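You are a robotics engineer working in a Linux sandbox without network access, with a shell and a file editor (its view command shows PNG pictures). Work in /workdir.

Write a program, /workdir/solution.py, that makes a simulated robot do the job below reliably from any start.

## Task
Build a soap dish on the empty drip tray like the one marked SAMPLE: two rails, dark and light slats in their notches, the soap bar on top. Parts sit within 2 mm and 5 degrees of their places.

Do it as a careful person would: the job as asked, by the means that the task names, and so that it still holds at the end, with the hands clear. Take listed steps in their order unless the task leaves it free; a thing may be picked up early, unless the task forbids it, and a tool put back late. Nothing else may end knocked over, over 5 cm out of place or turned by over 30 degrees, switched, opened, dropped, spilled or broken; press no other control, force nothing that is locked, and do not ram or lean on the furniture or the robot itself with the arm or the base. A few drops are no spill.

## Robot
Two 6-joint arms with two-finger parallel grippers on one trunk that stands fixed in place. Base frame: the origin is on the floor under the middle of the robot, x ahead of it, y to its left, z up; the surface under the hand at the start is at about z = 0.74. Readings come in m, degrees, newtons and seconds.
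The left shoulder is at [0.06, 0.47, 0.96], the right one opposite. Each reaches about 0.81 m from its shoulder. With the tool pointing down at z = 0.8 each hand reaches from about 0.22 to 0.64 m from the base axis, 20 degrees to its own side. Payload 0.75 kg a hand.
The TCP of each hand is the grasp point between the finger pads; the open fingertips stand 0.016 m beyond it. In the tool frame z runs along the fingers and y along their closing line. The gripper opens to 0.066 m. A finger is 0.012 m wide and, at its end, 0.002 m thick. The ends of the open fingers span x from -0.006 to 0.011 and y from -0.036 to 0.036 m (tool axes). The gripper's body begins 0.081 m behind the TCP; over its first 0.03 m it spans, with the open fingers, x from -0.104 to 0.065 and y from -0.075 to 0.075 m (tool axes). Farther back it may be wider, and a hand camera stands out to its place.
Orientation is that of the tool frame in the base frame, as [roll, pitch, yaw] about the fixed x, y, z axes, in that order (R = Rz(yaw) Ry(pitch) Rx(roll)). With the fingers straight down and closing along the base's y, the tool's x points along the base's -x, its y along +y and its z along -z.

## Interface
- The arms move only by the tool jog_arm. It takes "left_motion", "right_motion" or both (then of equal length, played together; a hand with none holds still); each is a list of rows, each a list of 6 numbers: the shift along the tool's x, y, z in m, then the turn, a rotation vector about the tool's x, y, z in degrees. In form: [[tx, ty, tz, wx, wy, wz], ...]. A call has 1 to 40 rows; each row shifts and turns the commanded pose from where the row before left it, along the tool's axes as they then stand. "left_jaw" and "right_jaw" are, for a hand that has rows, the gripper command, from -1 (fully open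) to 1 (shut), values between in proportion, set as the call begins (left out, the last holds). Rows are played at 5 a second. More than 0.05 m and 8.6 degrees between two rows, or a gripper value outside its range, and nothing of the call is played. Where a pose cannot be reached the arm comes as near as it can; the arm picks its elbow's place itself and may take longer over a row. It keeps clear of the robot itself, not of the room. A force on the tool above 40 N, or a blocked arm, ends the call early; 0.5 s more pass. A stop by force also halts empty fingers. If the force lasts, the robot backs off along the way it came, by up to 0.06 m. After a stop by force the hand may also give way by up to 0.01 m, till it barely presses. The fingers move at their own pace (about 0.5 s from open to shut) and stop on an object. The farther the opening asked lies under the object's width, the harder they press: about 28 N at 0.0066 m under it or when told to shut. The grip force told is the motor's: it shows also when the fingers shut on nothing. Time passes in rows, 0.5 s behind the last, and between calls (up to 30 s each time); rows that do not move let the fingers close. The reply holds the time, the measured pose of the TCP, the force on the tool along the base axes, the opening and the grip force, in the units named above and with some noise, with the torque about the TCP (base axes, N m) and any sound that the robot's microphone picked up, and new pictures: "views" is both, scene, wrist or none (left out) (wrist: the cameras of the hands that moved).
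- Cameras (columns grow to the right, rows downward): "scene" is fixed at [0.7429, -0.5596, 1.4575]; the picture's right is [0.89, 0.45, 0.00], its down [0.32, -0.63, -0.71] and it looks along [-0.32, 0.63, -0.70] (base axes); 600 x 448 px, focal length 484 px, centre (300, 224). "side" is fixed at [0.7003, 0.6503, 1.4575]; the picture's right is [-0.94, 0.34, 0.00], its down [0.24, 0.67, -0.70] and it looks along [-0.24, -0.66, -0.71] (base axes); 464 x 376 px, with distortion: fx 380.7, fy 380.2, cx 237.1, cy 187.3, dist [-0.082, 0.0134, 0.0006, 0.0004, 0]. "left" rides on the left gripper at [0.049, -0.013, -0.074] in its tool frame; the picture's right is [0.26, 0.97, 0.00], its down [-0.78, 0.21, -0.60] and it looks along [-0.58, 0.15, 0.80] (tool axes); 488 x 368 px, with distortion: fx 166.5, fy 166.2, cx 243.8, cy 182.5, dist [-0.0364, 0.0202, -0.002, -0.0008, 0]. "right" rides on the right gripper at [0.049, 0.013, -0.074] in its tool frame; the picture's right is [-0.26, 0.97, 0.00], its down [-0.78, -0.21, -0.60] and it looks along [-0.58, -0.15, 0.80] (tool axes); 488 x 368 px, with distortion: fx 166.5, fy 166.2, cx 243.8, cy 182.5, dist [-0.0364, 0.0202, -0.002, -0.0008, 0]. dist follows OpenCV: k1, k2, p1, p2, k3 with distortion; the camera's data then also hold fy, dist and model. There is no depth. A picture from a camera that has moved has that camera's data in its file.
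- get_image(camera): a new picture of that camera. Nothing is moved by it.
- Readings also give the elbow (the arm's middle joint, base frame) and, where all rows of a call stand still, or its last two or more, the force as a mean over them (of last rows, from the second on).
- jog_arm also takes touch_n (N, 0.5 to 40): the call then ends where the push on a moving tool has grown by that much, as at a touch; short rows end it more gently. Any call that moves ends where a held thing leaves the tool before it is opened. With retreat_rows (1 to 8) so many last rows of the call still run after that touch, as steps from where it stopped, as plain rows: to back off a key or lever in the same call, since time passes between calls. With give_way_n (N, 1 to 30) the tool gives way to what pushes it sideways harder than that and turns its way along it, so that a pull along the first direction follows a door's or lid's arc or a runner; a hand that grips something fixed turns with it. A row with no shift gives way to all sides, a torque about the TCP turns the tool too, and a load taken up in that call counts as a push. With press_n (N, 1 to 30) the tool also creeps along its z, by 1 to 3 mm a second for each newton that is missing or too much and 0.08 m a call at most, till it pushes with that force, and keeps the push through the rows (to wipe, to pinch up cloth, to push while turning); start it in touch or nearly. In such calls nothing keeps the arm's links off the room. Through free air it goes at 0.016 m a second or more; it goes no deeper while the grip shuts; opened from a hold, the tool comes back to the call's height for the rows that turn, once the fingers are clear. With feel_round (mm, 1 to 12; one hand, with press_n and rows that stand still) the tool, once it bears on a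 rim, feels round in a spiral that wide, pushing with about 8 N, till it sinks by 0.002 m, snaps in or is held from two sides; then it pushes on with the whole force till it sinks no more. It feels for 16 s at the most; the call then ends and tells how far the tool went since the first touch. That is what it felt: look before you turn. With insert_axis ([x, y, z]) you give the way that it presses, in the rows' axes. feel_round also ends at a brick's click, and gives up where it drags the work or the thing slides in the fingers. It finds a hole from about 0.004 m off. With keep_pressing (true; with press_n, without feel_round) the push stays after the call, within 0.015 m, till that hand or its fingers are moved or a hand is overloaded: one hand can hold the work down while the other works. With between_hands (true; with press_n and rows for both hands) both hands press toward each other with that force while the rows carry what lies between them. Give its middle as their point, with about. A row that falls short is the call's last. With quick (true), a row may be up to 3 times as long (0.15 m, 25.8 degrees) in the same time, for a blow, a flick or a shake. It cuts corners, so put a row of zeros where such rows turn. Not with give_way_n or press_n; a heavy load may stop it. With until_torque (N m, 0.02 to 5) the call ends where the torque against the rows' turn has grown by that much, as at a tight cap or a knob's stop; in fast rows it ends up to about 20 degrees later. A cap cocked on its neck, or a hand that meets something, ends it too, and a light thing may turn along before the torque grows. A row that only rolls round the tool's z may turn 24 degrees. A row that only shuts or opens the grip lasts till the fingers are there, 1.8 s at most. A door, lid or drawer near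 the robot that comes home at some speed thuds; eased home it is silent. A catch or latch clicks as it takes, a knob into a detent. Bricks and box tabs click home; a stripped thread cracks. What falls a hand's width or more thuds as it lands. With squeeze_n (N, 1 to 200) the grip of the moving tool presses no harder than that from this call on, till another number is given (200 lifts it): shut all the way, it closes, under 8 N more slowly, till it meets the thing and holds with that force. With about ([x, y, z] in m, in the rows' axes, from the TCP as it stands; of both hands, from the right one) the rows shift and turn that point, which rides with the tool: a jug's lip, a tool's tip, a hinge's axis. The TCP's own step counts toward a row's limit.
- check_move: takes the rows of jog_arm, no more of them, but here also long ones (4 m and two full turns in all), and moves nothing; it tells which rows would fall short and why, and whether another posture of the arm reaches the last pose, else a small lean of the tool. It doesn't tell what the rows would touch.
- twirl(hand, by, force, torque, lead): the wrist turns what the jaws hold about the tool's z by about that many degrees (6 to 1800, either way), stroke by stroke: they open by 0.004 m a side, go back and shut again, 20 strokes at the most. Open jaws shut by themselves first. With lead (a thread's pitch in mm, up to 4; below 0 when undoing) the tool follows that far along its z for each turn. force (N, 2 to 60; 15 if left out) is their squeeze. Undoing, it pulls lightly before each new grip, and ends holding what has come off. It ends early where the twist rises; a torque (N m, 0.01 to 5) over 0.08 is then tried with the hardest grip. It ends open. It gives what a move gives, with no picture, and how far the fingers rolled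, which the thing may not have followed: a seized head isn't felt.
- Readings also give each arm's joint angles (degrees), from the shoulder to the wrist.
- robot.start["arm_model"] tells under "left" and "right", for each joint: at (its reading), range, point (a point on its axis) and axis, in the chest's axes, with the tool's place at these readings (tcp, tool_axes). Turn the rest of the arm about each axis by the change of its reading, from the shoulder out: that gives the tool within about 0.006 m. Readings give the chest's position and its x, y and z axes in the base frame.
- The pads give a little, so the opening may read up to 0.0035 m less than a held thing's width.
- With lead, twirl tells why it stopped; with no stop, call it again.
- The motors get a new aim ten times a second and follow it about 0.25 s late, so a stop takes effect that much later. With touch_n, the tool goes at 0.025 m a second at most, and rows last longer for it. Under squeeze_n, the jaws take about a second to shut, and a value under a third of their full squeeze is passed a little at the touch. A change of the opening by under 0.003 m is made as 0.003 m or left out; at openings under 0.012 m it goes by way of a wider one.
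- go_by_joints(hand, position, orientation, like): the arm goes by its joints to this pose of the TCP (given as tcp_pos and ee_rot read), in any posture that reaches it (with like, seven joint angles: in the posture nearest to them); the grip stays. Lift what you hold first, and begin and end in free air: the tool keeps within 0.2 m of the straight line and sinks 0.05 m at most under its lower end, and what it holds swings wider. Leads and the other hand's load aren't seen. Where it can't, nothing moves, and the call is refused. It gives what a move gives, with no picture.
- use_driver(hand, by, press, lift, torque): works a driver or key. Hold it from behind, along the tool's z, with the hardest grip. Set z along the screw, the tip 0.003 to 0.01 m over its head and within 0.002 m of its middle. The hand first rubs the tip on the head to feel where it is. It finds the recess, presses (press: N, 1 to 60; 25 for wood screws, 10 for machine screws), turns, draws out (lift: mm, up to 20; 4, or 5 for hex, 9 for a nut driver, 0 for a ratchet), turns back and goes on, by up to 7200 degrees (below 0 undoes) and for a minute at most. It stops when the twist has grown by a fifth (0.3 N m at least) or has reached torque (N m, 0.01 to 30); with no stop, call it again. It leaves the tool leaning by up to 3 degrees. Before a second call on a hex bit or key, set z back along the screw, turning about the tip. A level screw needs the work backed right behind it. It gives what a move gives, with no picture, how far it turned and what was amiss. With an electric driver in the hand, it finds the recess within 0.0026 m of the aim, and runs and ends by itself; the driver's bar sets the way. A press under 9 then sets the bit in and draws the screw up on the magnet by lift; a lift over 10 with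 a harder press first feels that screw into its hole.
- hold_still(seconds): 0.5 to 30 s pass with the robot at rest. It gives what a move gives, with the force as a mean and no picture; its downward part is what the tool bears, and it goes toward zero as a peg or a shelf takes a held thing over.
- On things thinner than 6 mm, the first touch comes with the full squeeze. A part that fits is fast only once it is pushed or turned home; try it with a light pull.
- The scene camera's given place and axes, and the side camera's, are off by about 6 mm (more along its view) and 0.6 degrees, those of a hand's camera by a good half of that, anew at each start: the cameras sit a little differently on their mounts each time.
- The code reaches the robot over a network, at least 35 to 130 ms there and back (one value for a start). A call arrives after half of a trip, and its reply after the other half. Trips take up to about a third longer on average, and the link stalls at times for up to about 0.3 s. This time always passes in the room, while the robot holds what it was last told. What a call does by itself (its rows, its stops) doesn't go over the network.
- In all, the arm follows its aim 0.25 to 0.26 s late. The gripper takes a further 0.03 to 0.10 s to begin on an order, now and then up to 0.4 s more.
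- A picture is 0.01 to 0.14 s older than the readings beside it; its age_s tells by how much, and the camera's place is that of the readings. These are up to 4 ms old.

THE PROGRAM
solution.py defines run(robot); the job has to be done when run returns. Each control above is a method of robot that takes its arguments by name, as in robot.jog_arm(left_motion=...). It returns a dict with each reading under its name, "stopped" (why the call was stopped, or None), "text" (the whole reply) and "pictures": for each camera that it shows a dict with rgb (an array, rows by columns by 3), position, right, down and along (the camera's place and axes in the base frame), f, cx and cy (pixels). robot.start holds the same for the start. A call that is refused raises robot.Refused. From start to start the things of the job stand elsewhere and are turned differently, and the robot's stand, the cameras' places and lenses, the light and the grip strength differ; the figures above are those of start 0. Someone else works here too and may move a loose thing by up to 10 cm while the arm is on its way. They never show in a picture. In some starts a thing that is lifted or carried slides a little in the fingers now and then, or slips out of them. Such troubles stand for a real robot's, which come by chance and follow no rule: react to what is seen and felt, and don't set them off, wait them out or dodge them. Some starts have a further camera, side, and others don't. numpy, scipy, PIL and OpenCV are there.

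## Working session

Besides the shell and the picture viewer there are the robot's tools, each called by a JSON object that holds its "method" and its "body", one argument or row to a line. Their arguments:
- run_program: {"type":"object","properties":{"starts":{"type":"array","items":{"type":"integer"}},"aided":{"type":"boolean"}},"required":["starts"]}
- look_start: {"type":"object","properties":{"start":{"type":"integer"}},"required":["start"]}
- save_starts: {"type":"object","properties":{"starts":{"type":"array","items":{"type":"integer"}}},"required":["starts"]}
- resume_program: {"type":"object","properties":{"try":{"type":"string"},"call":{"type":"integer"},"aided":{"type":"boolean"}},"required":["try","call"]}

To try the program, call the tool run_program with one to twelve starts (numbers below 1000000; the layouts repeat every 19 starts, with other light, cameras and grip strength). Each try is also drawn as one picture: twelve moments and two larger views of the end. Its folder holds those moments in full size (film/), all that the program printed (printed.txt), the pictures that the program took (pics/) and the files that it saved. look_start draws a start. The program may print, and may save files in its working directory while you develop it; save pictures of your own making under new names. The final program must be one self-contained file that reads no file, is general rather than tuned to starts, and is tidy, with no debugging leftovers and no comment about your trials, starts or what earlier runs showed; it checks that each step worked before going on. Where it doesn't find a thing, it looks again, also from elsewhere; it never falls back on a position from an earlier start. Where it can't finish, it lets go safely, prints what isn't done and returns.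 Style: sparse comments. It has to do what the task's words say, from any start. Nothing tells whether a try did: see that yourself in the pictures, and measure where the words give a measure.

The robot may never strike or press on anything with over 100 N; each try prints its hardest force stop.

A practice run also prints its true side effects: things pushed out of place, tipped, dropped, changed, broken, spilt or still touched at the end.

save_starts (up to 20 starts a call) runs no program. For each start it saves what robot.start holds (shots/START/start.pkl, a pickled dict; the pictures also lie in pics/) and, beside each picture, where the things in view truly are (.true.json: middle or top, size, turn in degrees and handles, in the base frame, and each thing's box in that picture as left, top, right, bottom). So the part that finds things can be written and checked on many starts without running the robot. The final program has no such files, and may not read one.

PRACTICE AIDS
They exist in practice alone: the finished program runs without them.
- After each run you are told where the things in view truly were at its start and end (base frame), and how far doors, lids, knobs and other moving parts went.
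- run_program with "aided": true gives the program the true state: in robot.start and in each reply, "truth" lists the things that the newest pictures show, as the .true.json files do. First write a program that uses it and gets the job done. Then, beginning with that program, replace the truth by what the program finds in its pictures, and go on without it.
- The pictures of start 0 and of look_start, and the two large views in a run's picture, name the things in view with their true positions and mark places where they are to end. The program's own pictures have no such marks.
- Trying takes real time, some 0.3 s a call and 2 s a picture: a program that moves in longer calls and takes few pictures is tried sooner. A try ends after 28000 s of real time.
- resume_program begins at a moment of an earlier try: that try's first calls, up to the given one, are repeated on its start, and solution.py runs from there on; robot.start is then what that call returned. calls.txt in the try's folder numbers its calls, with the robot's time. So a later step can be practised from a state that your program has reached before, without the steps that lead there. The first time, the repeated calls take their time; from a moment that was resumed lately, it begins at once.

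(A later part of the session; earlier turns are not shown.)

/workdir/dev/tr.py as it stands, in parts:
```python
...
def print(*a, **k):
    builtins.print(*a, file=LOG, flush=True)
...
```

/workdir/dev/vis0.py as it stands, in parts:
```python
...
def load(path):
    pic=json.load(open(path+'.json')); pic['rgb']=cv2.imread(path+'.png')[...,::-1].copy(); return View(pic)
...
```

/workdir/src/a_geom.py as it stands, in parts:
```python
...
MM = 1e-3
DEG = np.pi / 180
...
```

```bash
cd /workdir; cat src/h_job.py
```

```text
# ---------------------------------------------------------------- the job

LOOSE = spread(5, 5, 5, 4, 4, 4)
ON_TABLE = spread(1e3, 1e3, 0.5, 0.5, 0.3, 1e3)
IN_FINGERS = spread(2.5, 0.5, 2, 0.7, 4, 0.7)
SLID = spread(10, 0.5, 4, 0.7, 15, 0.7)
RESTING = spread(4, 4, 0.3, 0.3, 0.3, 2)
SNUG = spread(1, 1, 1.5, 1.5, 1.5, 0.7)
ASKEW = spread(2, 2, 2.5, 10, 3, 1.5)
# How far (mm) the lower edge of a tipped part stands off its place when the part is midway in the gap.
MIDWAY = {RAIL: 0.5, SLAT: 1.2}
# How far (mm) a part that has dropped into its gap still stands above its place: at once, and after many strokes.
HOME = {RAIL: (2.3, 5.5), SLAT: (1.7, 2.6)}
# Ways to slide a part over its place: mm along it, mm across it, degrees round it.
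STROKES = [[(0, -4, 0), (0, -1, 0)], [(3, -1, 0)], [(-3, -1, 0)], [(0, 3, 0), (0, -4, 0), (0, -1, 0)], [(4.5, -1, 0)], [(-4.5, -1, 0)],
           [(0, 0, 2), (0, 0, -2), (0, 0, 0)]]
# Spots to look at, from the tray: ahead, toward the hand's side, and the bearing to look from.
SWEEP = [(0.09, 0.16, 15), (-0.02, 0.16, 20), (-0.13, 0.16, 20), (-0.24, 0.14, 25)]
WIDER = [(-0.3, 0.02, 0), (-0.15, 0.0, -20), (-0.3, 0.27, 0), (-0.12, 0.29, -15), (0.07, 0.28, -10), (0.1, 0.05, -10)]


class Job:
    def __init__(self, robot):
        self.robot = robot
        self.hands = [Hand(robot, name) for name in SIDE]
        self.world = World(self.hands)
        self.busy = None
        self.surveyed = self.upset = self.disturbed = False
        self.postures = (0,)

    # ------------------------------------------------------------ moving

    def travel(self, hand, goal, opening=None):
        if self.busy not in (None, hand):
            self.park(self.busy)
        self.busy = hand
        if hand.adrift:
            hand.anchor()
        points = hand_points(max(hand.gap, opening or 0))
        if hand.load:
            points = np.concatenate([points, apply(inv(hand.hold), hand.load.skeleton)])
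        unknown = 55 * MM if self.surveyed and self.world.missing() else 0
        floor = TABLE_TOP._replace(pose=raised(TABLE_TOP.pose, unknown))
        hand.follow(route(hand, goal, points, [floor, *self.world.boxes(hand.load)]), opening, rest=2)

    def park(self, hand):
        self.travel(hand, shift(0.29, 0.4 * hand.side, 0.98) @ facing(np.pi, 0))
        self.busy = None

    def looks(self, hand, shots):
        """Views of targets, each given as for `viewpoint`; those that the hand cannot get to are left out."""
        for shot in shots:
            with suppress(NoWay):
                self.travel(hand, viewpoint(self.world, hand, *shot), OPEN)
                yield hand.look()

    # ------------------------------------------------------------ looking

    def overviews(self):
        """Views of the whole table: the first ones, new ones with the arms out of the way, then the hands' own."""
        fixed = [name for name in self.robot.start["pictures"] if name not in SIDE]
        yield [View(self.robot.start["pictures"][name]) for name in fixed]
        for hand in self.hands:
            self.park(hand)
        yield [View(self.robot.get_image(camera=name)["pictures"][name]) for name in fixed]
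        for hand, x in product(self.hands, (0.55, 0.7)):
            yield self.looks(hand, [(np.array([x, 0.03 * hand.side, TABLE]), 0, 0, 0.28, 44 * DEG)])

    def survey(self):
        world = self.world
        for views in self.overviews():
            for view in views:
                world.note_overview(view)
            if world.tray is not None and world.sample:
                break
        else:
            raise Trouble("the empty tray and the sample cannot both be found")
        trace("world")
        self.park(self.hands[1])
        for hand in self.hands:
            self.calibrate(hand)
            for bearing in (-10, 20, -35):
                if not world.pattern:
                    for view in self.looks(hand, [(world.sample.pose[:3, 3], bearing * DEG, 0, 0.15, 44 * DEG)]):
                        world.read_sample(view)
            for view in self.sweep(hand, SWEEP):
                trace("sweep", hand, view)
                world.note_bottles(view)
                world.note_parts(view)
        trace("world")
        if not world.pattern:
            raise Trouble("the sample's slats cannot be told apart")
        world.weed()
        self.surveyed = True

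    def sweep(self, hand, spots):
        x, y = self.world.tray[:2, 3]
        return self.looks(hand, [(np.array([x + ahead, y + aside * hand.side, TABLE]), bearing * DEG, 0, 0.19, 44 * DEG)
                                 for ahead, aside, bearing in spots])

    def rummage(self, hand, spot):
        """Looks at a spot from three sides, for parts on the table and for such as lie on other things."""
        views = []
        for view in self.looks(hand, [(spot, bearing * DEG, 0, 0.14, 33 * DEG) for bearing in (5, -45, 45)]):
            if np.linalg.norm(spot - self.world.tray[:3, 3]) < 0.12:
                self.see_tray(hand, view)
            views.append(view)
            self.world.note_parts(view, self.postures)
            yield
        if len(views) > 1:
            self.world.note_strays(views, spot)
            yield

    def lookouts(self):
        """The steps of a search: where the part was lost, the tray, then the whole table."""
        hands = sorted(self.hands, key=lambda hand: hand is not self.busy)
        for lost in self.world.ghosts[-1:]:
            near = self.world.tray if apart(lost, self.world.tray) < 0.08 else lost
            yield from self.rummage(hands[0], np.r_[near[:2, 3], TABLE + 10 * MM])
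        yield from self.rummage(hands[self.world.setbacks % 2 == 0], self.world.tray[:3, 3])
        for spots, hand in product((SWEEP, WIDER), hands):
            for view in self.sweep(hand, spots):
                trace("sweep", None, view)
                yield self.world.note_parts(view, self.postures)

    def search(self):
        for _ in self.lookouts():
            if not self.world.missing(CERTAIN):
                break
        self.world.weed()
        trace("world")
        if self.world.missing():
            self.postures = range(4)
            raise Trouble(f"a {' and a '.join(self.world.missing())} part cannot be found")

    def see_tray(self, hand, view, afar=0):
        """Corrects the arm's readings and the view's pose by the tray and what is fitted into it."""
        world = self.world
        fitted = [seat for seat in world.seated if seat.kind != "soap"]
        others = [part.body for part in world.parts if not part.seat or part.shape is SOAP]
        fit = None if afar else align(view, EMPTY_TRAY + fitted, world.tray, spread(2, 2, 2, 0.7, 0.7, 0.7), others)
        if not fit or fit.agree < 0.65:
            rough = spread(6, 6, 4, 2, 2, 2) * max(afar, 1)
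            fit = fit_tray(view, EMPTY_TRAY + fitted, world.tray, rough, others, inv(world.tray) @ view.pose)
        trace("see", hand, view)
        if fit.agree > 0.65:
            hand.learn(view, fit, world.tray, spread(0.2, 0.2, 0.2, 0.12, 0.12, 0.12))
            view.pose = world.tray @ inv(fit.pose) @ view.pose
        trace("tray", hand, view, fit)
        return fit.agree > 0.65

    def calibrate(self, hand):
        good, middle = 0, self.world.tray[:3, 3]
        for view in self.looks(hand, [(middle, bearing * DEG, spin * DEG, 0.13)
                                      for bearing, spin in ((-15, 0), (-45, 35), (40, -15), (-25, 30), (20, 20), (0, -20))]):
            if not good:
                view.blocked[:] = 0
                hand.mount, agree = find_mount(view, hand.mount, hand.gap)
                trace("mount", hand, agree, hand.gap, hand.mount[:3, 3] / MM)
                hand.place(view)
            good += self.see_tray(hand, view, 1 if good else 1.8)
            if good == 3:
                break

    def see_part(self, hand, part, sigma):
        """Measures a part from just above; one that lies on the table also tells the hand its height and tilt."""
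        view, flat, others = hand.look(), part.on_table, self.world.around(part)
        if not flat and apart(part.pose, self.world.tray) < 0.08:
            self.see_tray(hand, view)
            hand.place(view)
        fit = locate(view, part.model, part.pose, sigma if flat else np.maximum(sigma, ASKEW), others)
        trace("held", hand, view, fit, part)
        if fit.agree < 0.4:
            if not any(other.load for other in self.hands):
                self.lose(part, part.pose)
            raise Trouble(f"the {part.kind} part is not where it was seen")
        part.pose, part.merit = fit.pose, max(part.merit, CERTAIN)
        if flat:
            fit = align(view, part.model, fit.pose, LOOSE, others, reach=2)
            pose = hand.learn(view, fit, on_table(*fit.pose[:2, 3], heading(fit.pose), part.half[2]), ON_TABLE) @ fit.pose
            part.pose = on_table(*pose[:2, 3], heading(pose), part.half[2])

    def see_held(self, hand, tray=False):
        """Measures how the load sits in the fingers; they fix all but its slide and its pitch."""
        view, part = hand.look(), hand.load
        part.pose = hand.pose @ inv(hand.hold)
        if tray and not self.see_tray(hand, view) and self.world.setbacks < 3:
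            self.disturbed = True
            raise Trouble("the dish is not as it was left")
        tool, pivot, others = view.pose @ inv(hand.mount), shift(*apply(hand.hold, TIP)), self.world.around(part)
        guess = tool @ inv(squared(hand.hold))
        fit = align(view, part.model, guess, IN_FINGERS, others, pivot, reach=8)
        if fit.agree < 0.65:
            if not hand.holds():
                raise Trouble(f"the {part.kind} part has left the fingers")
            slid = locate(view, part.model, guess, SLID, others, pivot, 2500)
            fit = slid if slid.agree > fit.agree + 0.1 else fit
        trace("held", hand, view, fit, part)
        hand.hold = inv(fit.pose if fit.agree > 0.35 else guess) @ tool
        part.pose = hand.pose @ inv(hand.hold)

    def check_seat(self, views, part):
        """A part that the views show out of its place counts as loose again."""
        place, others = part.pose, self.world.around(part)
        fit = fit_views(views, part.model, place, RESTING if part.shape is SOAP else SNUG, others)
        trace("seat", self.busy, views[-1], fit, part)
        if fit.agree < 0.8:
            rival = max((fit_views(views, part.model, raised(place, 2 * MM) @ turn("x", roll * DEG), ASKEW, others, 900)
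                         for roll in (-22, 0, 22)), key=lambda fit: fit.agree)
            fit = rival if rival.agree > fit.agree + 0.13 else fit
            trace("seat", self.busy, views[-1], fit, part)
        if fit.agree < 0.55:
            self.lose(part, place, fallen=True)
            print("UNSEATED, lost", part.kind)
        elif not in_place(part, log(inv(place) @ fit.pose)):
            part.lay(fit.pose)
            part.seat, part.misses = None, part.misses + 1
            print("UNSEATED", part.kind)

    def inspect(self, hand):
        """Checks the parts on top, and those under them too if the dish as a whole looks wrong."""
        views, sound, middle = [], False, raised(self.world.tray, 10 * MM)[:3, 3]
        for view in self.looks(hand, [(middle, bearing * DEG, 0, 0.085) for bearing in (-40, 35)]):
            sound |= self.see_tray(hand, view)
            views.append(view)
        if not views:
            raise Trouble("the dish cannot be inspected")
        for _ in range(1 if sound else 3):
            for part in self.world.exposed():
                self.check_seat(views, part)
        self.disturbed = False

    # ------------------------------------------------------------ handling

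    def close_on(self, hand, part, hold, stance):
        """Steers the fingers round a part by their camera and shuts them; `stance` gives the pose to go by."""
        self.travel(hand, stance(part.pose) @ shift(z=40 * MM) @ hold, part.opening)
        self.see_part(hand, part, spread(7, 4, 2, 0.7, 0.7, 3) if part.on_table else LOOSE)
        hand.settle(stance(part.pose) @ shift(z=15 * MM) @ hold, (3, 2, 3), step=8 * MM)
        self.see_part(hand, part, spread(2, 2, 1.5, 0.5, 0.5, 1))
        hand.settle(stance(part.pose) @ hold, (1.8, 1.8, 1.2))
        trace("down", hand, part.pose @ hold)
        hand.grip(0)
        trace("shut", hand, part.pose @ hold)
        if abs(hand.gap + 1 * MM - 2 * part.half[1]) > 3 * MM + 0.08 * part.half[1]:
            hand.grip(max(part.opening, min(hand.gap + 8 * MM, OPEN)))
            if not any(other.load for other in self.hands):
                self.lose(part, part.pose, fallen=True)
            raise Trouble(f"the fingers missed the {part.kind} part")
        hand.load, hand.hold = part, inv(stance(part.pose)) @ hand.pose

    def pick(self, move):
        hand, part = move.hand, move.part
        part.face(move.start)
        part.moves += 1
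        self.disturbed |= not part.on_table
        self.close_on(hand, part, move.hold, levelled)
        hand.go(raised(hand.pose, 30 * MM), step=10 * MM)
        self.see_held(hand)

    def release(self, hand):
        boxes = [part.box for part in self.world.parts if part.shape is hand.load.shape and part is not hand.load]
        roomy = [more for more in (10 * MM, 13 * MM) if clearance(both_fingers(FINGER, hand.gap + more), [hand.pose], boxes) > 3 * MM]
        hand.grip(min(hand.gap + max(roomy, default=8 * MM), OPEN))
        hand.load = hand.hold = None
        hand.go(raised(hand.pose, 12 * MM), raised(hand.pose, 35 * MM), step=8 * MM)

    def put_down(self, hand):
        """A part that hangs askew in the fingers meets the table with one end, which turns it level."""
        part, settings = hand.load, all_settings(self.world, hand.load.kind)
        for most in np.array([42, 34, 20]) * DEG:
            _, goal = resting_place(self.world, settings, hand, part, squared(hand.hold, most))
            if goal is not None:
                break
        else:
            raise Trouble(f"there is no room for the {part.kind} part")
        trace("stage", hand, goal)
        askew = 1.5 * part.half[0] * max(lean_of(hand.hold) - most, 0)
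        self.travel(hand, raised(goal, 25 * MM + askew) @ squared(hand.hold, most))
        self.see_held(hand)
        hold = squared(hand.hold, most)
        hand.settle(raised(goal, 6 * MM + askew) @ hold, (4, 4, 2), step=8 * MM)
        hand.go(raised(goal, -2.5 * MM) @ hold)
        part.pose = on_table(*(hand.pose @ inv(hold))[:2, 3], heading(goal), part.half[2])
        hand.ease()
        self.release(hand)

    def hand_over(self, giver):
        """The other hand takes a toppled part from the side, which turns it by a quarter."""
        part, taker = giver.load, next(hand for hand in self.hands if hand is not giver)
        place, quarter, hold = meeting(self.world, giver, taker, part)
        trace("meeting", giver, place[:3, 3] / MM, heading(place) / DEG, roll_of(place) / DEG)
        self.travel(giver, place @ giver.hold)
        self.see_held(giver)
        giver.ease()
        self.busy, quarters = taker, part.quarters
        part.pose = part.pose @ turn("x", quarter * np.pi / 2) @ turn("z", np.pi)
        part.quarters = (quarter - quarters) % 4
        try:
            self.close_on(taker, part, hold, lambda pose: pose)
        except Trouble:
            part.quarters = quarters
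            raise
        giver.grip(min(giver.gap + 20 * MM, OPEN))
        giver.load, self.busy = None, giver
        giver.go(giver.pose @ shift(z=-50 * MM), step=10 * MM)
        self.park(giver)
        self.see_held(taker)
        return taker

    def offset(self, setting, x, y, z, yaw=0.0):
        """The tool's pose with its load that far (mm, degrees) from the place; y leads away from the lower edge."""
        shape, sign = SHAPES[setting.seat.kind], np.sign(setting.roll)
        lead = SOAP.half[2] * np.sin(abs(setting.roll)) * 1.1 if shape is SOAP else MIDWAY[shape] * MM
        return (setting.goal @ shift(x * MM, (y * MM + lead) * sign, z * MM) @ turn("z", yaw * DEG * sign)
                @ tipped(shape, setting.roll) @ setting.hand.hold)

    def offset_now(self, setting):
        tip = [apply(inv(setting.goal) @ tool, TIP) for tool in (setting.hand.pose, self.offset(setting, 0, 0, 0))]
        return (tip[0] - tip[1]) / MM * [1, np.sign(setting.roll), 1]

    def check_hold(self, setting):
        hand, shape = setting.hand, setting.hand.load.shape
        along, _, height = apply(hand.hold, TIP) - [setting.along, 0, shape.half[2] - DEPTH[shape]]
        pitch = lean_of(hand.hold) - setting.lean
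        if abs(along) > 5.5 * MM or not -4 * MM < height < 5 * MM or abs(pitch) > 9 * DEG:
            raise Trouble(f"the {hand.load.kind} part has slid in the fingers")

    def hover(self, setting, x, y, z):
        hand = setting.hand
        self.check_hold(setting)
        self.travel(hand, self.offset(setting, x, y, z + 18))
        self.see_held(hand, tray=True)
        self.check_hold(setting)
        self.disturbed = True
        hand.settle(self.offset(setting, x, y, z + 3), (2.5, 2.5, 2.5), step=6 * MM)
        self.see_held(hand, tray=True)
        hand.settle(self.offset(setting, x, y, z), (2, 1.5, 2))

    def slide_home(self, setting):
        """The part's lower edge is set down in the gap; pressed lightly, it slides to and fro till it drops."""
        hand = setting.hand
        hand.go(self.offset(setting, 0, 3, 5), step=2 * MM)
        trace("step", hand, self, setting)
        x, y, z = self.offset_now(setting)
        for count, stroke in enumerate(STROKES):
            for depth, way in ((4, [(x, y, 0), *stroke]), (3, None)):
                hand.go(*(self.offset(setting, x, y, z - depth, yaw) for x, y, yaw in way or [(x, y - 0.5, 0)]), step=1.5 * MM)
                trace("step", hand, self, setting)
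                x, y, z = self.offset_now(setting)
                if z > HOME[hand.load.shape][count >= 3] or abs(y) > 3.5:
                    break
            else:
                return True
        return False

    def work_in(self, setting):
        hand = setting.hand
        for _ in range(3):
            self.hover(setting, 0, 3, 13)
            if self.slide_home(setting):
                hand.ease()
                return self.release(hand)
            hand.go(raised(hand.pose, 20 * MM))
        raise Trouble(f"the {hand.load.kind} part does not go into its place")

    def set_soap(self, setting):
        """The fingers first open just so far that the bar settles flat and midway between them."""
        hand = setting.hand
        self.hover(setting, 0, 0, 4)
        for allowed in np.arange(0.5, 1.3, 0.1):
            hand.settle(self.offset(setting, 0, 0, 1.5), (allowed - 0.1, allowed - 0.1, 1.2), tries=6)
            self.see_held(hand, tray=True)
            trace("step", hand, self, setting)
            x, y, z = self.offset_now(setting)
            if np.hypot(x, y) < allowed and z < 3:
                break
        hand.grip(hand.gap + 3.2 * MM)
        trace("probe", hand, "loosened %.1f" % (hand.gap / MM), hand.load)
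        self.release(hand)

    def carry_out(self, move):
        hand, part, setting = move.hand, move.part, move.setting
        trace("move", hand, move)
        turn_over = part.quarters and part.on_table
        self.pick(move)
        if not setting:
            return self.put_down(self.hand_over(hand) if turn_over else hand)
        (self.set_soap if part.shape is SOAP else self.work_in)(setting)
        part.pose, part.seat = setting.goal, setting.seat
        self.inspect(hand)
        if part in self.world.parts and part.seat:
            self.world.setbacks = 0

    # ------------------------------------------------------------ the whole

    def lose(self, part, where, fallen=False):
        self.world.forget(part)
        self.world.ghosts.append(where)
        self.disturbed |= apart(where, self.world.tray) < 0.15
        if fallen:
            self.postures = range(4)

    def back_off(self):
        """After a trouble: finds out whether the load is still held, and gets clear."""
        for hand in self.hands:
            if hand.load and not hand.holds():
                self.lose(hand.load, hand.pose, fallen=True)
                hand.load = None
        hand = self.busy
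        with suppress(Trouble):
            if hand and any(other.load and other is not hand for other in self.hands):
                hand.go(hand.pose @ shift(z=-40 * MM), opening=hand.gap + 5 * MM, step=10 * MM)
            elif hand and (hand.adrift or hand.pose[2, 3] < TABLE + 0.06):
                hand.go(raised(hand.pose, 25 * MM), step=8 * MM)
        self.upset = False

    def step(self):
        """Does what comes next; true once the dish is complete."""
        world = self.world
        holder = next((hand for hand in self.hands if hand.load), None)
        if self.upset:
            self.back_off()
        elif not self.surveyed:
            self.survey()
        elif holder:
            self.put_down(holder)
        elif world.missing():
            self.search()
        elif self.disturbed:
            self.inspect(self.busy or self.hands[0])
        elif world.open_seats():
            self.carry_out(choose(world, self.busy))
        else:
            return True
        return False

    def build(self):
        for _ in range(90):
            try:
                if self.step():
                    return
            except Trouble as trouble:
                print("TROUBLE", trouble)
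                self.upset = True
                self.world.setbacks += 1
                if self.world.setbacks > 8:
                    raise
            trace("state")
        raise Trouble("the parts do not stay in their places")

    def withdraw(self):
        """Lays down what is still held and takes the hands away."""
        for hand in self.hands:
            for _ in range(2):
                with suppress(Trouble):
                    if hand.load:
                        self.back_off()
                    if hand.load:
                        self.put_down(hand)
            if hand.load:
                with suppress(Trouble):
                    hand.play([raised(hand.aim, -0.2)], touch_n=10)
                with suppress(Trouble):
                    self.release(hand)
        with suppress(Trouble):
            self.back_off()
            if self.busy:
                self.park(self.busy)

    def undone(self):
        if not self.world.pattern:
            return "the whole dish"
        left = Counter(seat.kind for seats in self.world.empty_seats() for seat in seats)
        return ", ".join(f"{count} x {kind}" for kind, count in left.items()) or "the last check"


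def run(robot):
    job = Job(robot)
    try:
        job.build()
        print("The soap dish is built.")
    except (Trouble, robot.Refused) as trouble:
        print(f"Stopped because {trouble}. Not done: {job.undone()}.")
    job.withdraw()
```

```bash
cd /workdir; grep -a -A25 "STOP 290" runs/035_start711/log.txt | cut -c1-220
```

```text
  STOP 290 stopped in row 5 (left hand): the force on the tool passed its limit at 40 N (the readings are from after the stop); the commanded pose is now the measured one
short left stopped in row 5 (left hand): the force on the tool passed its limit at 40 N (the readings are from after the stop); the commanded pose is now the measured one
TROUBLE the left arm was stopped in row 5 (left hand): the force on the tool passed its limit at 40 N (the readings are from after the stop); the commanded pose is now the measured one
  stage [-154.   -9.] -30
  held soap agree 0.97 change [-0.1  0.   0.1 -0.1  0.5 -0.1] tip [-12.7   0.1   0. ] lean 40.2 v103 TRUE [-155.   -1.   11.] 150.0 tilt 3 d [-2.7 -0.5  0.9] -0.5
  tray left agree 0.91 inn [-0.3 -0.3 -0.7 -0.1  0.3 -0. ] err [-0.5  0.1  0.1 -0.6  2.8 -1. ] [-4.7 -9.7  3. ] 0.32 v104
  tray left agree 0.89 inn [ 0.7 -0.4  2.1 -0.1  0.2 -0.2] err [-0.5  0.2  0.1 -0.4  2.9 -1.1] [ -5.2 -11.8   2.6] 0.36 v105
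MOVE 310 t793 soap [-153   -9] r c0.3 a0 l38 p0 SEAT [0 0] r-10.6
  held soap agree 0.97 change [ 1.5  0.7 -0.8 -0.  -0.   0.4] tip [-2.6  1.6 37.9] lean 37.6 v106 TRUE [-151.   -7.    4.] 150.0 tilt 0 d [-0.3 -1.  -0.8] -0.2
  held soap agree 0.94 change [ 0.  -0.4  0.2  0.  -0.1  0.2] tip [-2.1  0.7 10.9] lean 37.6 v107 TRUE [-151.   -7.    4.] 150.0 tilt 0 d [-0.1 -1.3  0.2] -0.0
  down miss [-1.1 -0.4 -0.6] F [ -8.5 -17.6   4.1] gap 65.6
  shut miss [-1.  -0.2 -0.6] F [ -9.  -17.6   4.4] gap 53.5
  held soap agree 0.94 change [-0.1 -0.7  0.3  0.1 -0.1  0.1] tip [-0.7 -0.1 -2. ] lean 37.8 v108 TRUE [-152.   -8.   32.] 150.0 tilt 0 d [ 0.3 -1.  -0.1] -0.1
  tray right agree 0.94 inn [-0.   0.7 -0.1  0.   0.3 -0.1] err [ 0.6  0.   0.1 -1.4 -1.5  2.2] [-5.8 -8.6  1.7] 0.47 v109
  held soap agree 0.89 change [-0.4 -0.7 -3.3 -0.2  2.4 -0.1] tip [-0.2  0.   1.4] lean 40.2 v110 TRUE [ 0.  0. 62.] -91.0 tilt 11 d [ 0.2 -0.6  0.1] 0.6
  tray right agree 0.89 inn [ 0.  -0.3  0.5 -0.1  0.3 -0.1] err [ 0.6  0.   0.1 -1.3 -1.5  2.1] [-5.5 -8.9  1.5] 0.48 v111
  held soap agree 0.87 change [-0.2  0.4 -0.8  0.  -0.7 -0.1] tip [-0.3 -0.2  1.8] lean 39.8 v112 TRUE [-1.  0. 48.] -90.0 tilt 10 d [ 0.4 -0.9 -0.1] 0.0
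  tray right agree 0.84 inn [ 0.1  0.2  0.2 -0.   0.4  0. ] err [ 0.6  0.   0.1 -1.2 -1.5  2.1] [-5.5 -9.1  1.3] 0.47 v113
  held soap agree 0.90 change [-0.4 -0.1 -0.3  0.  -0.4 -0.2] tip [-0.3 -0.1  1.8] lean 39.7 v114 TRUE [ 0.  1. 48.] -90.0 tilt 11 d [ 0.3 -1.3 -1.1] -0.1
  step [0.  0.5 2.3] F [19.5 11.7 -5.8] 
  tray right agree 0.87 inn [-0.2 -0.2  0.1  0.   0.1 -0. ] err [ 0.6  0.   0.1 -1.2 -1.5  2.1] [-5.6 -9.2  1.2] 0.47 v115
  held soap agree 0.90 change [ 0.   0.3 -0.  -0.1 -0.3 -0. ] tip [-0.5 -0.3  1.7] lean 39.7 v116 TRUE [-1.  1. 47.] -90.0 tilt 11 d [ 0.6 -0.7 -0.8] 0.0
  step [ 0.3 -0.1  1.5] F [5.1 2.4 0.8] 
  loosened 56.4 [-14.5   3.   57.1] F [-5.2 -3.1  0.6]
  tray right agree 0.89 inn [ 1.  -0.3 -0.5  0.  -0.2  0.1] err [ 0.6 -0.   0.1 -1.2 -1.4  2.1] [-5.9 -9.2  1.1] 0.47 v117
  tray right agree 0.90 inn [-1.  -0.5  0.5  0.2  0.1 -0. ] err [ 0.6 -0.   0.1 -1.2 -1.5  2.2] [-6.2 -8.9  0.8] 0.47 v118
```

```bash
cd /workdir; ls runs/035_start711 | head -20; sed -n 270,296p runs/035_start711/calls.txt | cut -c1-260; cat dev/tr.py | head -120
```

```text
calls.txt
film
film.png
lags.npy
log.txt
pics
printed.txt
solution.py
state039.pkl
state066.pkl
state091.pkl
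state120.pkl
state149.pkl
state164.pkl
state195.pkl
state226.pkl
state255.pkl
state290.pkl
state292.pkl
state304.pkl
270 714.7 s jog_arm
271 716.2 s jog_arm
272 717.5 s jog_arm
273 718.7 s jog_arm
274 719.5 s jog_arm
275 721.0 s jog_arm
276 722.2 s jog_arm
277 723.4 s jog_arm
278 724.6 s jog_arm
279 726.2 s jog_arm
280 727.4 s jog_arm
281 728.2 s jog_arm
282 730.1 s jog_arm
283 731.3 s jog_arm
284 732.7 s jog_arm
285 733.9 s jog_arm
286 735.1 s jog_arm
287 736.3 s jog_arm
288 737.1 s jog_arm
289 738.6 s jog_arm
290 740.4 s jog_arm
291 741.6 s jog_arm
292 743.4 s jog_arm
293 744.4 s go_by_joints
294 753.2 s jog_arm
295 756.4 s jog_arm
296 757.3 s jog_arm


import pickle, time, sys
np.set_printoptions(precision=1, suppress=True, linewidth=170)
U = np.array([1e3] * 3 + [1 / DEG] * 3)
import builtins
LOG = sys.stdout if 'cv2' in globals() and 'montage' in globals() else open('log.txt', 'a')
def print(*a, **k):
    builtins.print(*a, file=LOG, flush=True)
LAGS = []; MOVED = [None]; COUNT = [0]; JOB = []; CALLS = [0]; LAST = [{}]; BEFORE = [None]; NOW = [0.0]; TRUTH = {}; PROBE = [False]
def snap(tag, view, items, **more):
    COUNT[0] += 1; job = JOB[0]; w = job.world
    d = dict(tag=tag, rgb=view.rgb, f=view.f, c=view.c, k=view.k, pose=view.pose, given=view.given, blocked=np.packbits(view.blocked),
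             items=[tuple(i) for i in items], truth=LAST[0].get('truth'), call=CALLS[0], tray=w.tray, before=BEFORE[0], sample=w.sample and tuple(w.sample), bottles=[tuple(b) for b in w.bottles],
             parts=[(p.kind, p.body.pose, p.seat and p.seat.pose) for p in w.parts], hands=[(h.name, h.q, h.pose, h.mount, h.gap, h.hold, h.error, h.force) for h in job.hands], busy=job.busy and job.busy.name, **more)
    pickle.dump(d, open('v%03d.pkl' % COUNT[0], 'wb'))
    return 'v%03d' % COUNT[0]
def watch(robot):
    class R:
        start = robot.start; Refused = robot.Refused
        def __getattr__(self, n):
            f = getattr(robot, n)
            def g(*a, **k):
                CALLS[0] += 1; LAST[0] = f(*a, **k); NOW[0] = LAST[0].get('t', NOW[0])
                if LAST[0].get('stopped'): print('  STOP', CALLS[0], LAST[0]['stopped'])
                if 'thud' in LAST[0].get('text', ''): print('  SOUND', CALLS[0], [l for l in LAST[0]['text'].split('\n') if 'thud' in l])
                note_truth(LAST[0]); return LAST[0]
            return g
    note_truth(robot.start)
    return R()
def note_truth(r):
    for t in r.get('truth') or []:
        if t['name'] == 'drip tray': TRUTH['tray'] = frame(rot('z', t['yaw'] * DEG), t['centre'])
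def kind_name(n):
    return 'rail' if 'rail' in n else 'soap' if 'soap bar' in n else n.split()[0] if 'slat' in n else None
def true_miss(kind, pose):
    T = [t for t in LAST[0].get('truth') or [] if kind_name(t['name']) == kind]
    if not T or 'tray' not in TRUTH: return ''
    tr = min(ends(TRUTH['tray']), key=lambda e: abs(wrap(heading(e) - heading(JOB[0].world.tray))))
    pose = tr @ inv(JOB[0].world.tray) @ pose
    t = min(T, key=lambda t: np.linalg.norm(t['centre'] - pose[:3, 3]))
    return 'TRUE %s %s tilt %s d %s %.1f' % ((np.array(t['centre']) - tr[:3, 3]) * 1000, t.get('yaw'), t.get('tilt'), (pose[:3, 3] - t['centre']) / MM, wrap(heading(pose) - t.get('yaw', 0) * DEG, np.pi) / DEG)
def true_offset(m):
    T = [t for t in LAST[0].get('truth') or [] if kind_name(t['name']) == m.seat.kind]
    if not T or 'tray' not in TRUTH: return ''
    g = min(ends(TRUTH['tray']), key=lambda e: abs(wrap(heading(e) - heading(JOB[0].world.tray)))) @ inv(JOB[0].world.tray) @ m.goal
    t = min(T, key=lambda t: np.linalg.norm(t['centre'] - g[:3, 3]))
    return ' TRUE %s yaw %.0f tilt %s' % (apply(inv(g), t['centre']) / MM * [1, np.sign(m.roll), 1], wrap(t['yaw'] * DEG - heading(g), np.pi) / DEG, t.get('tilt'))
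def trace(tag, hand=None, *a):
    w = JOB[0].world
    if tag == 'tray':
        view, fit = a
        print('  tray', hand.name, 'agree %.2f' % fit.agree, 'inn', log(inv(w.tray) @ fit.pose) * U, 'err', hand.error[:6] / DEG, hand.error[6:9] / MM, round(hand.error[9] / DEG, 2), snap(tag, view, [('tray', w.tray)]))
    elif tag in ('part', 'held'):
        view, fit, part = a
        h = inv(fit.pose) @ hand.pose
        print('  ' + tag, part.kind, 'agree %.2f' % fit.agree if tag == 'held' else '%s merit %.2f %s' % (fit.kind, fit.merit, np.round(FEAT, 2).tolist()), 'change', log(inv(part.pose) @ fit.pose) * U, 'tip', apply(h, TIP) / MM, 'lean %.1f' % (np.arctan2(h[0, 2], -h[2, 2]) / DEG),
              snap(tag, view, placed(part.model, fit.pose), part=w.parts.index(part)), true_miss(part.kind, fit.pose))
    elif tag == 'seat':
        view, fit, part = a
        if part.moves and (fit.agree < 0.7 or part is MOVED[0]): print('  seat', part.kind, 'agree %.2f' % fit.agree, log(inv(part.pose) @ fit.pose) * U, snap(tag, view, [(part.kind, fit.pose)], part=w.parts.index(part)) if part is MOVED[0] else '', true_miss(part.kind, fit.pose))
    elif tag == 'sample':
        print('SAMPLE agree %.2f' % a[1].agree, log(inv(w.sample.pose) @ a[1].pose) * U, snap(tag, a[0], placed(DISH, a[1].pose)))
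    elif tag == 'see':
        BEFORE[0] = a[0].pose
    elif tag == 'sweep':
        snap(tag, a[0], [])
    elif tag == 'probe':
        if not PROBE[0]: print('  ' + a[0], apply(inv(w.tray), hand.pose[:3, 3]) / MM, 'F', hand.force)
        else:
            r = JOB[0].robot.get_image(camera=hand.name); view = hand.place(View(r['pictures'][hand.name])); pose = hand.pose @ inv(hand.hold)
            print('  probe', a[0], apply(inv(w.tray), hand.pose[:3, 3]) / MM, 'F', hand.force, snap(a[0], view, [(a[1].kind, pose)], part=w.parts.index(a[1])), true_miss(a[1].kind, pose))
    elif tag == 'world':
        print('WORLD t %.0f tray' % NOW[0], w.tray[:2, 3] / MM, '%.1f' % (heading(w.tray) / DEG), 'sample', w.sample and ('%.2f' % w.sample.merit, (w.sample.pose - w.tray)[:2, 3] / MM), [round(float(np.median(t)), 2) if t else None for t in w.tones], 'bottles', [((b.pose - w.tray)[:2, 3] / MM).round().tolist() for b in w.bottles])
        print('   ', ' | '.join('%s%s %.2f %s %d' % (p.kind, '*' if p.seat else '/%d' % p.quarters * bool(p.quarters), p.merit, ((p.pose - w.tray)[:2, 3] / MM).round().astype(int), heading(p.pose) / DEG) for p in w.parts))
    elif tag in ('down', 'shut'):
        print('  ' + tag, 'miss', (hand.pose[:3, 3] - a[0][:3, 3]) / MM, 'F', hand.force, 'gap %.1f' % (hand.gap / MM))
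    elif tag == 'lag':
        LAGS.append([*(hand.pose - a[0])[:3, 3] / MM, hand.q[2] / DEG]); np.save('lags.npy', LAGS)
    elif tag == 'stray':
        views, kind, known, spot, s = a; COUNT[0] += 1
        pickle.dump(dict(views=[dict(rgb=v.rgb, f=v.f, c=v.c, k=v.k, pose=v.pose, given=v.given, blocked=np.packbits(v.blocked)) for v in views], kind=kind, known=[tuple(b) for b in known], spot=spot,
                         found=s and tuple(s), truth=LAST[0].get('truth'), tray=w.tray, true_tray=TRUTH.get('tray')), open('stray%03d.pkl' % COUNT[0], 'wb'))
        print('STRAY', kind, COUNT[0], s and ('%.2f' % s.merit, 'roll %.0f pitch %.0f' % (roll_of(s.pose) / DEG, np.arcsin(s.pose[2, 0]) / DEG), true_miss(kind, s.pose)))
    elif tag == 'step':
        m = a[1]; txt = ''
        if PROBE[0]:
            r = JOB[0].robot.get_image(camera=hand.name); view = hand.place(View(r['pictures'][hand.name])); txt = snap('step', view, [(m.seat.kind, hand.pose @ inv(hand.hold))], goal=m.goal, roll=m.roll) + true_offset(m)
        print('  step', a[0].offset_now(m), 'F', hand.force, txt)
    elif tag == 'move':
        m = a[0]; tip = apply(m.hold, TIP); MOVED[0] = m.part; s = m.setting
        print('MOVE', CALLS[0], 't%.0f' % NOW[0], m.part.kind + '/%d' % m.part.quarters * bool(m.part.quarters), ((m.start - w.tray)[:2, 3] / MM).round().astype(int), hand.name[0], 'c%.1f' % m.cost, 'a%.0f' % (tip[0] / MM), 'l%.0f' % (np.arcsin(m.hold[0, 2]) / DEG), 'p%.0f' % (np.arcsin(m.hold[2, 1]) / DEG),
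              'SEAT %s r%.1f' % (((s.goal - w.tray)[:2, 3] / MM).round().astype(int), s.roll / DEG) if s else 'STAGE')
    elif tag == 'stage':
        print('  stage', ((a[0] - w.tray)[:2, 3] / MM).round(), round(heading(a[0]) / DEG))
    elif tag == 'state':
        save_state(JOB[0], 'state%03d.pkl' % CALLS[0])
    else:
        print(tag, getattr(hand, 'name', hand), *a)
def plain(v):
    return ('__' + type(v).__name__, tuple(v)) if isinstance(v, (Body, Sighting)) else [plain(x) for x in v] if isinstance(v, list) else v
def rich(v):
    return globals()[v[0][2:]](*v[1]) if isinstance(v, tuple) and isinstance(v[0], str) and v[0][:2] == '__' else [rich(x) for x in v] if isinstance(v, list) else v
def save_state(job, fn):
    f = lambda o, skip: {k: plain(v) for k, v in o.__dict__.items() if k not in skip}
    pickle.dump(dict(job=f(job, ('robot', 'hands', 'world', 'busy', 'hover')), world=f(job.world, ('hands', 'parts')), calls=CALLS[0], busy=job.busy and job.busy.name, truth=TRUTH,
                     parts=[f(p, ('shape',)) for p in job.world.parts], hands=[f(h, ('robot', 'load')) for h in job.hands], loads=[h.load and job.world.parts.index(h.load) for h in job.hands]), open(fn, 'wb'))
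def load_state(robot, fn):
    d = pickle.load(open(fn, 'rb')); CALLS[0] = d['calls']; TRUTH.update(d['truth'])
    def make(cls, fields, **more):
        o = cls.__new__(cls); o.__dict__.update({k: rich(v) for k, v in fields.items()}, **more); return o
    hands = [make(Hand, h, robot=robot) for h in d['hands']]
    world = make(World, d['world'], hands=hands, parts=[make(Part, p, shape=SHAPES[p['kind']]) for p in d['parts']])
    for h, k in zip(hands, d['loads']): h.load = None if k is None else world.parts[k]
    JOB.append(make(Job, d['job'], robot=robot, hands=hands, world=world, busy=next((h for h in hands if h.name == d['busy']), None)))
    return JOB[0]
```

```bash
cd /workdir; cat src/g_plan.py
```

```text
# ---------------------------------------------------------------- choosing the next move

# How far under a part's top the fingertips go.
DEPTH = {RAIL: 6.5 * MM, SLAT: 7 * MM, SOAP: 13 * MM}
# Where along a part the fingers may hold it to set it in, with what each place costs.
HOLDS = {RAIL: {-10.5 * MM: 0, -36.5 * MM: 2.5}, SLAT: {2 * MM: 0, -5 * MM: 0.8, -12 * MM: 2.5}, SOAP: {0 * MM: 0, -12 * MM: 1}}
# Where the one hand holds a toppled part, and where the other takes it over.
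HANDOVER = {RAIL: (-36.5 * MM, -36.5 * MM), SLAT: (-12 * MM, -32 * MM), SOAP: (-22 * MM, -22 * MM)}
LEANS = np.array([42, 38, 33, 27]) * DEG
PICK_ROLLS = np.array([0, 5, -5, 10, -10, 15, 20, 24, 28, 32, 36]) * DEG

Setting = namedtuple("Setting", "cost hand along lean goal roll seat")
Move = namedtuple("Move", "cost hand part start hold setting")


def inward(hand, pose):
    """The sign of the roll that tips a part's top toward the hand's shoulder."""
    return -np.sign(apply(inv(pose), shoulder(hand.side))[1])


def within_reach(hand, pose):
    away = (pose[:3, 3] - shoulder(hand.side)) * [1, 1, 0]
    return all(reachable(hand.joints(shift(*step) @ pose)) for step in (unit(away) * 4 * MM, (0, 0, 0.04)))


def room(world, tool, part):
    """What is left between the opened hand and everything but the part, on its way down to this pose."""
    poses, boxes = (tool, raised(tool, 12 * MM), raised(tool, 30 * MM)), world.boxes(part)
    return min(clearance(both_fingers(FINGER, part.opening), poses, boxes), clearance(PALM, poses, [TABLE_TOP, *boxes]) - 6 * MM)


def best_pick(world, hand, part, pose, along, lean):
    """The cheapest grasp at that place and lean, from either end of the part; None if there is none."""
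    found = []
    for start in ends(levelled(pose)):
        for roll in PICK_ROLLS * inward(hand, start):
            lowest = 1.8 * MM + 5 * MM * np.sin(lean) + part.opening / 2 * abs(np.sin(roll)) - part.half[2]
            hold = grasp(along, max(part.half[2] - DEPTH[part.shape], lowest), lean, roll)
            if within_reach(hand, start @ hold):
                left = room(world, start @ hold, part)
                if left > (3 * MM if part.on_table else 0):
                    cost = (roll / (11 * DEG)) ** 2 * part.half[1] / min(part.half[1:]) + max(8 - left / MM, 0) * 0.4
                    found.append(Move(cost, hand, part, start, hold, None))
                    break
    return min(found, key=lambda move: move.cost, default=None)


def all_settings(world, kind):
    """All the ways to hold a part over an empty place, each with the least roll that brings it within reach."""
    shape, found = SHAPES[kind], []
    seats = next((seats for seats in world.empty_seats() if any(seat.kind == kind for seat in seats)), [])
    boxes = [box for box in world.boxes() if apart(box.pose, world.tray) > 0.07]
    neighbours = [part.box for part in world.parts if part.seat and part.shape is shape]
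    points = hand_points(min(2 * shape.half[1] + 9 * MM, OPEN))
    for hand, seat, (along, penalty), lean in product(world.hands, (seat for seat in seats if seat.kind == kind), HOLDS[shape].items(), LEANS):
        hold = grasp(along, shape.half[2] - DEPTH[shape], lean)
        for roll, goal in product(np.arange(0.1 if shape is SOAP else 10, 30, 1.5) * DEG, ends(world.tray @ seat.pose)):
            tool = goal @ tipped(shape, roll * inward(hand, goal)) @ hold
            if within_reach(hand, tool) and clearance(points, [tool], boxes) > 4 * MM:
                cost = np.interp(roll / DEG, (10, 19, 30), (0, 4.5, 22)) + penalty + 3 * abs(lean - 38 * DEG) + world.whim()
                cost += max(4 - clearance(points, [tool], neighbours) / MM, 0) * 0.5
                found.append(Setting(cost, hand, along, lean, goal, roll * inward(hand, goal), seat))
                break
    return sorted(found, key=lambda setting: setting.cost)


def direct_moves(world, settings, part, pose):
    picks = {}
    for setting in settings:
        key = setting.hand, setting.along, setting.lean
        if key not in picks:
            picks[key] = best_pick(world, setting.hand, part, pose, setting.along, setting.lean)
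        if picks[key]:
            yield picks[key]._replace(cost=setting.cost + picks[key].cost, setting=setting)


def resting_place(world, settings, hand, part, hold):
    """A free spot on which the hand can lay the part, with the cost of taking it on from there."""
    spots = [on_table(x, y, yaw, part.half[2]) for x in np.arange(0.3, 0.53, 0.032)
             for y in np.arange(-0.256, 0.26, 0.032) for yaw in np.array([-60, -30, 0, 30, 60]) * DEG]
    points, boxes, best = part.skeleton, world.boxes(part), (np.inf, None)
    for spot in sorted(spots, key=lambda spot: apart(spot, part.pose)):
        for goal in ends(spot):
            if within_reach(hand, goal @ hold) and clearance(points, [spot], boxes) > 25 * MM and room(world, goal @ hold, part) > 8 * MM:
                cost = min((move.cost for move in direct_moves(world, settings[:4], part, goal)), default=30)
                best = min(best, (cost, goal), key=lambda place: place[0])
                if part.quarters or not settings or cost < settings[0].cost + 1:
                    return best
    return best


def side_move(world, settings, part):
    """Takes a part up to turn it over, or to lay it where it is easier to take on."""
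    end = part.half[0] - 12 * MM
    places = HANDOVER[part.shape][:1] if part.quarters and part.on_table else (end / 2, 0, -end / 2, -end)
    moves = []
    for hand, along, lean in product(world.hands, places, np.array([0, 12, 24, 33, 42]) * DEG):
        move = best_pick(world, hand, part, part.pose, along, lean)
        if move:
            moves.append(move._replace(cost=move.cost + 2 * abs(lean - 33 * DEG) + 10 * abs(along + 5 * MM) + world.whim()))
    best = None
    for move in sorted(moves, key=lambda move: move.cost)[:4]:
        cost, spot = resting_place(world, settings, move.hand, part, squared(move.hold))
        if spot is not None and (not best or move.cost + cost + 2.5 + 3 * part.moves < best.cost):
            best = move._replace(cost=move.cost + cost + 2.5 + 3 * part.moves)
            if part.quarters or not settings or cost < settings[0].cost + 1:
                break
    return best


def choose(world, busy):
    """Parts that lie askew on the tray or on others come first, then those for the open places."""
    kinds = {seat.kind for seat in world.open_seats()}
    strays = sorted((part for part in world.loose if not part.on_table), key=lambda part: -part.pose[2, 3])
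    parts = strays[:1] or [part for part in world.loose if part.kind in kinds]
    settings = {kind: all_settings(world, kind) for kind in {part.kind for part in parts}}
    direct = len(strays) < 2 and all(part.misses < 2 for part in strays)
    moves = [move for part in parts if direct and part.kind in kinds and not part.quarters
             for move in direct_moves(world, settings[part.kind], part, part.pose)]
    least = min((options[0].cost for options in settings.values() if options), default=0)
    if min((move.cost for move in moves), default=np.inf) > least + 2.5:
        moves += filter(None, (side_move(world, settings[part.kind], part) for part in parts))
    if not moves:
        raise Trouble(f"no {' or '.join(settings)} part can be reached")
    return min(moves, key=lambda move: move.cost + 0.3 * (move.hand is not busy))


def meeting(world, giver, taker, part):
    """Where the giver holds a toppled part out, the quarter turn by which it changes hands, and the taker's grasp."""
    best = -np.inf, None
    for quarter, x, z, yaw, roll, lean in product([k for k in (1, -1) if (k - part.quarters) % 4 != 2], (0.32, 0.37, 0.42, 0.47),
                                                  (0.13, 0.18), (70, 90, 110), (30, 45, 60), (30, 42)):
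        place = on_table(x, 0, -giver.side * yaw * DEG, z) @ turn("x", -quarter * roll * DEG)
        hold = grasp(HANDOVER[part.shape][1], part.half[1] - DEPTH[part.shape], lean * DEG)
        tools = place @ giver.hold, place @ turn("x", quarter * np.pi / 2) @ turn("z", np.pi) @ hold
        joints = [hand.joints(tool @ shift(z=back)) for hand, tool in zip((giver, taker), tools) for back in (0, -0.05)]
        margin = np.minimum(joints - Q_MIN, Q_MAX - joints).min()
        if margin > best[0] and clearance(hand_points(OPEN), tools, [TABLE_TOP, *world.boxes(part)]) > 25 * MM:
            best = margin, (place, quarter, hold)
    if best[0] < 0:
        raise Trouble("the hands have no place to meet")
    return best[1]


def viewpoint(world, hand, target, bearing=0.0, spin=0.0, distance=0.115, lean=30 * DEG):
    """A pose from which the hand's camera has the target in the clear half of its picture."""
    points, boxes = hand_points(OPEN), [TABLE_TOP, *world.boxes()]
    for aside, further, more in product(np.array([0, 20, -20]) * DEG, (0, 0.04, 0.09), np.array([0, 6, -6, 12, -15, 18, -25]) * DEG):
        way = np.arctan2(*(target - shoulder(hand.side))[1::-1]) + (bearing + aside) * hand.side
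        pose = shift(*target) @ facing(way, lean + more) @ turn("z", spin * hand.side) @ shift(-0.022, 0, -distance - further)
        q = hand.joints(pose)
        if reachable(q) and q[1] < 62 * DEG and clearance(points, [pose], boxes) > 20 * MM:
            return pose
    raise NoWay(f"the {hand.name} hand cannot look there")
```

```bash
cd /workdir; cat > /tmp/q711.py <<'E'
import pickle, numpy as np, glob
np.set_printoptions(precision=1, suppress=True, linewidth=170)
import sys
sys.path.insert(0,'/workdir')
exec(''.join(open(f).read() for f in sorted(glob.glob('src/[a-z]_*.py'))))
for n in range(93,103):
    fn='runs/035_start711/v%03d.pkl'%n
    try: d=pickle.load(open(fn,'rb'))
    except Exception as e: print(n,e); continue
    h=d['hands'][0]
    print(n,d['tag'],d['call'],'q',h[1]/DEG,'F',h[7],'pos',(h[2][:3,3]-d['tray'][:3,3])/MM)
print(d['tray'][:3,3], [ (b[1][:3,3]-d['tray'][:3,3]).round(3).tolist() for b in d['bottles']] if len(d['bottles'][0])==2 else d['bottles'])
print(np.load('runs/035_start711/lags.npy')[-30:])
E
python3 /tmp/q711.py; ls runs/035_start711/ | tail -5
```

```text
93 tray 267 q [ 33.8  65.   37.7  38.4  48.  102.5] F [ 5.1 -3.   1.6] pos [-2.8 30.1 72.8]
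94 held 267 q [ 33.8  65.   37.7  38.4  48.  102.5] F [ 5.1 -3.   1.6] pos [-2.8 30.1 72.8]
95 tray 270 q [ 34.3  67.4  34.9  36.8  48.4 104. ] F [-18.   12.    1.9] pos [-3.3 26.7 59.9]
96 held 270 q [ 34.3  67.4  34.9  36.8  48.4 104. ] F [-18.   12.    1.9] pos [-3.3 26.7 59.9]
97 tray 274 q [ 34.4  68.   34.3  36.1  48.2 104.5] F [ 7.  -4.6  1.3] pos [-2.7 26.8 55.5]
98 held 274 q [ 34.4  68.   34.3  36.1  48.2 104.5] F [ 7.  -4.6  1.3] pos [-2.7 26.8 55.5]
99 tray 281 q [ 34.2  67.7  33.3  36.5  48.7 104.6] F [-24.8  15.8   4.5] pos [ 0.6 25.5 66.3]
100 held 281 q [ 34.2  67.7  33.3  36.5  48.7 104.6] F [-24.8  15.8   4.5] pos [ 0.6 25.5 66.3]
101 tray 288 q [ 34.5  67.9  33.7  35.6  48.6 105.3] F [-16.6  11.4   6.4] pos [-1.9 25.8 59.6]
102 held 288 q [ 34.5  67.9  33.7  35.6  48.6 105.3] F [-16.6  11.4   6.4] pos [-1.9 25.8 59.6]
[ 0.6 -0.   0.7] [(np.float32(0.86571157), 'bottle', array([[ 1. , -0. ,  0. ,  0.4],
       [ 0. ,  1. ,  0. , -0.4],
       [ 0. ,  0. ,  1. ,  0.8],
       [ 0. ,  0. ,  0. ,  1. ]])), (np.float32(0.8580949), 'bottle', array([[ 1. , -0. ,  0. ,  0.5],
       [ 0. ,  1. ,  0. , -0.3],
       [ 0. ,  0. ,  1. ,  0.8],
       [ 0. ,  0. ,  0. ,  1. ]])), (np.float32(0.91535103), 'bottle', array([[ 1. , -0. ,  0. ,  0.6],
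       [ 0. ,  1. ,  0. , -0.4],
       [ 0. ,  0. ,  1. ,  0.8],
       [ 0. ,  0. ,  0. ,  1. ]]))]
[[ 2.  -1.   8.9 33.5]
 [-1.7  0.1 -2.2 34.4]
 [ 2.7 -0.9  9.6 33.1]
 [ 0.3  1.1  2.1 33.9]
 [ 1.1  0.1  6.5 33.5]
 [ 1.7 -0.7  3.5 33.6]
 [ 0.2 -0.4  3.3 33.8]
 [ 0.3 -0.4  3.6 34. ]
 [ 0.1 -1.1  3.4 33.6]
 [ 2.  -0.4  8.7 33.2]
 [-0.1  2.2 -6.6 86.2]
 [-0.7  1.6 -5.6 85.9]
 [-1.  -0.  -4.1 85.9]
 [ 0.7 -1.6  0.9 86. ]
 [-1.6  1.6 -2.5 46. ]
 [-0.1  0.3 -1.9 46.6]
 [ 0.1  0.6 -2.8 46.8]
 [-0.7  0.2 -2.8 47.2]
 [-1.4 -1.3 -2.2 48. ]
 [-1.1 -0.4 -0.6 47.4]
 [ 0.2 -0.4 -1.1 38.6]
 [ 0.9 -0.2 -2.1 37.3]
 [-0.5  0.6 -3.3 37.8]
 [-0.2 -1.  -3.9 38.1]
 [ 0.  -0.3 -1.8 37.9]
 [-0.3  0.4  1.3 37.8]
 [ 0.4  0.7  2.8 37.7]
 [ 1.2  0.5  2.6 38.1]
 [ 0.4  0.2  0.8 38.6]
 [-0.   0.3  0.5 38.8]]
v115.pkl
v116.pkl
v117.pkl
v118.pkl
v119.pkl
```

```bash
cd /workdir; python3 - <<'E'
import pickle,glob
d=pickle.load(open(sorted(glob.glob('shots/*/start.pkl'))[0],'rb'))
for j in d['arm_model']['left']['joints'] if isinstance(d['arm_model']['left'],dict) and 'joints' in d['arm_model']['left'] else d['arm_model']['left']: print(j)
E
cat > /tmp/q2.py <<'E'
import pickle, numpy as np, glob
np.set_printoptions(precision=2, suppress=True, linewidth=170)
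exec(''.join(open(f).read() for f in sorted(glob.glob('src/[a-z]_*.py'))))
for fn in ('state255','state290'):
    d=pickle.load(open('runs/035_start711/%s.pkl'%fn,'rb'))
    h=d['hands'][0]
    print(fn,'trim',h['trim'][:3]/MM,h['trim'][3:9]/DEG,h['trim'][9:]/DEG,'posture',h['posture'],'q',h['q']/DEG, 'way',h['way'])
E
python3 /tmp/q2.py
```

```text
at
range
point
axis
slides
tcp
tool_axes
state255 trim [ 0.15 -0.31  0.62] [ 0.   -0.17 -0.05  0.07 -0.06 -0.03] [-0.    0.08  0.04  0.05 -0.   -0.04] posture [15.3, -20.9, 0.0, 126.9, 0.4, 70.4, 15.4] q [ 15.39 -20.96 126.87   0.32  70.36  15.55] way [-1 -1  1 -1  1  1]
state290 trim [ 1.69 -0.84 -0.93] [ 0.06  0.48  0.35  0.2   0.07 -0.  ] [ 0.    0.32 -0.22 -0.01 -0.06 -0.08] posture [34.4, 67.8, 0.0, 32.7, 35.7, 49.4, 105.2] q [ 34.45  67.72  32.8   35.64  49.27 105.25] way [-1  1 -1 -1  1  1]
```

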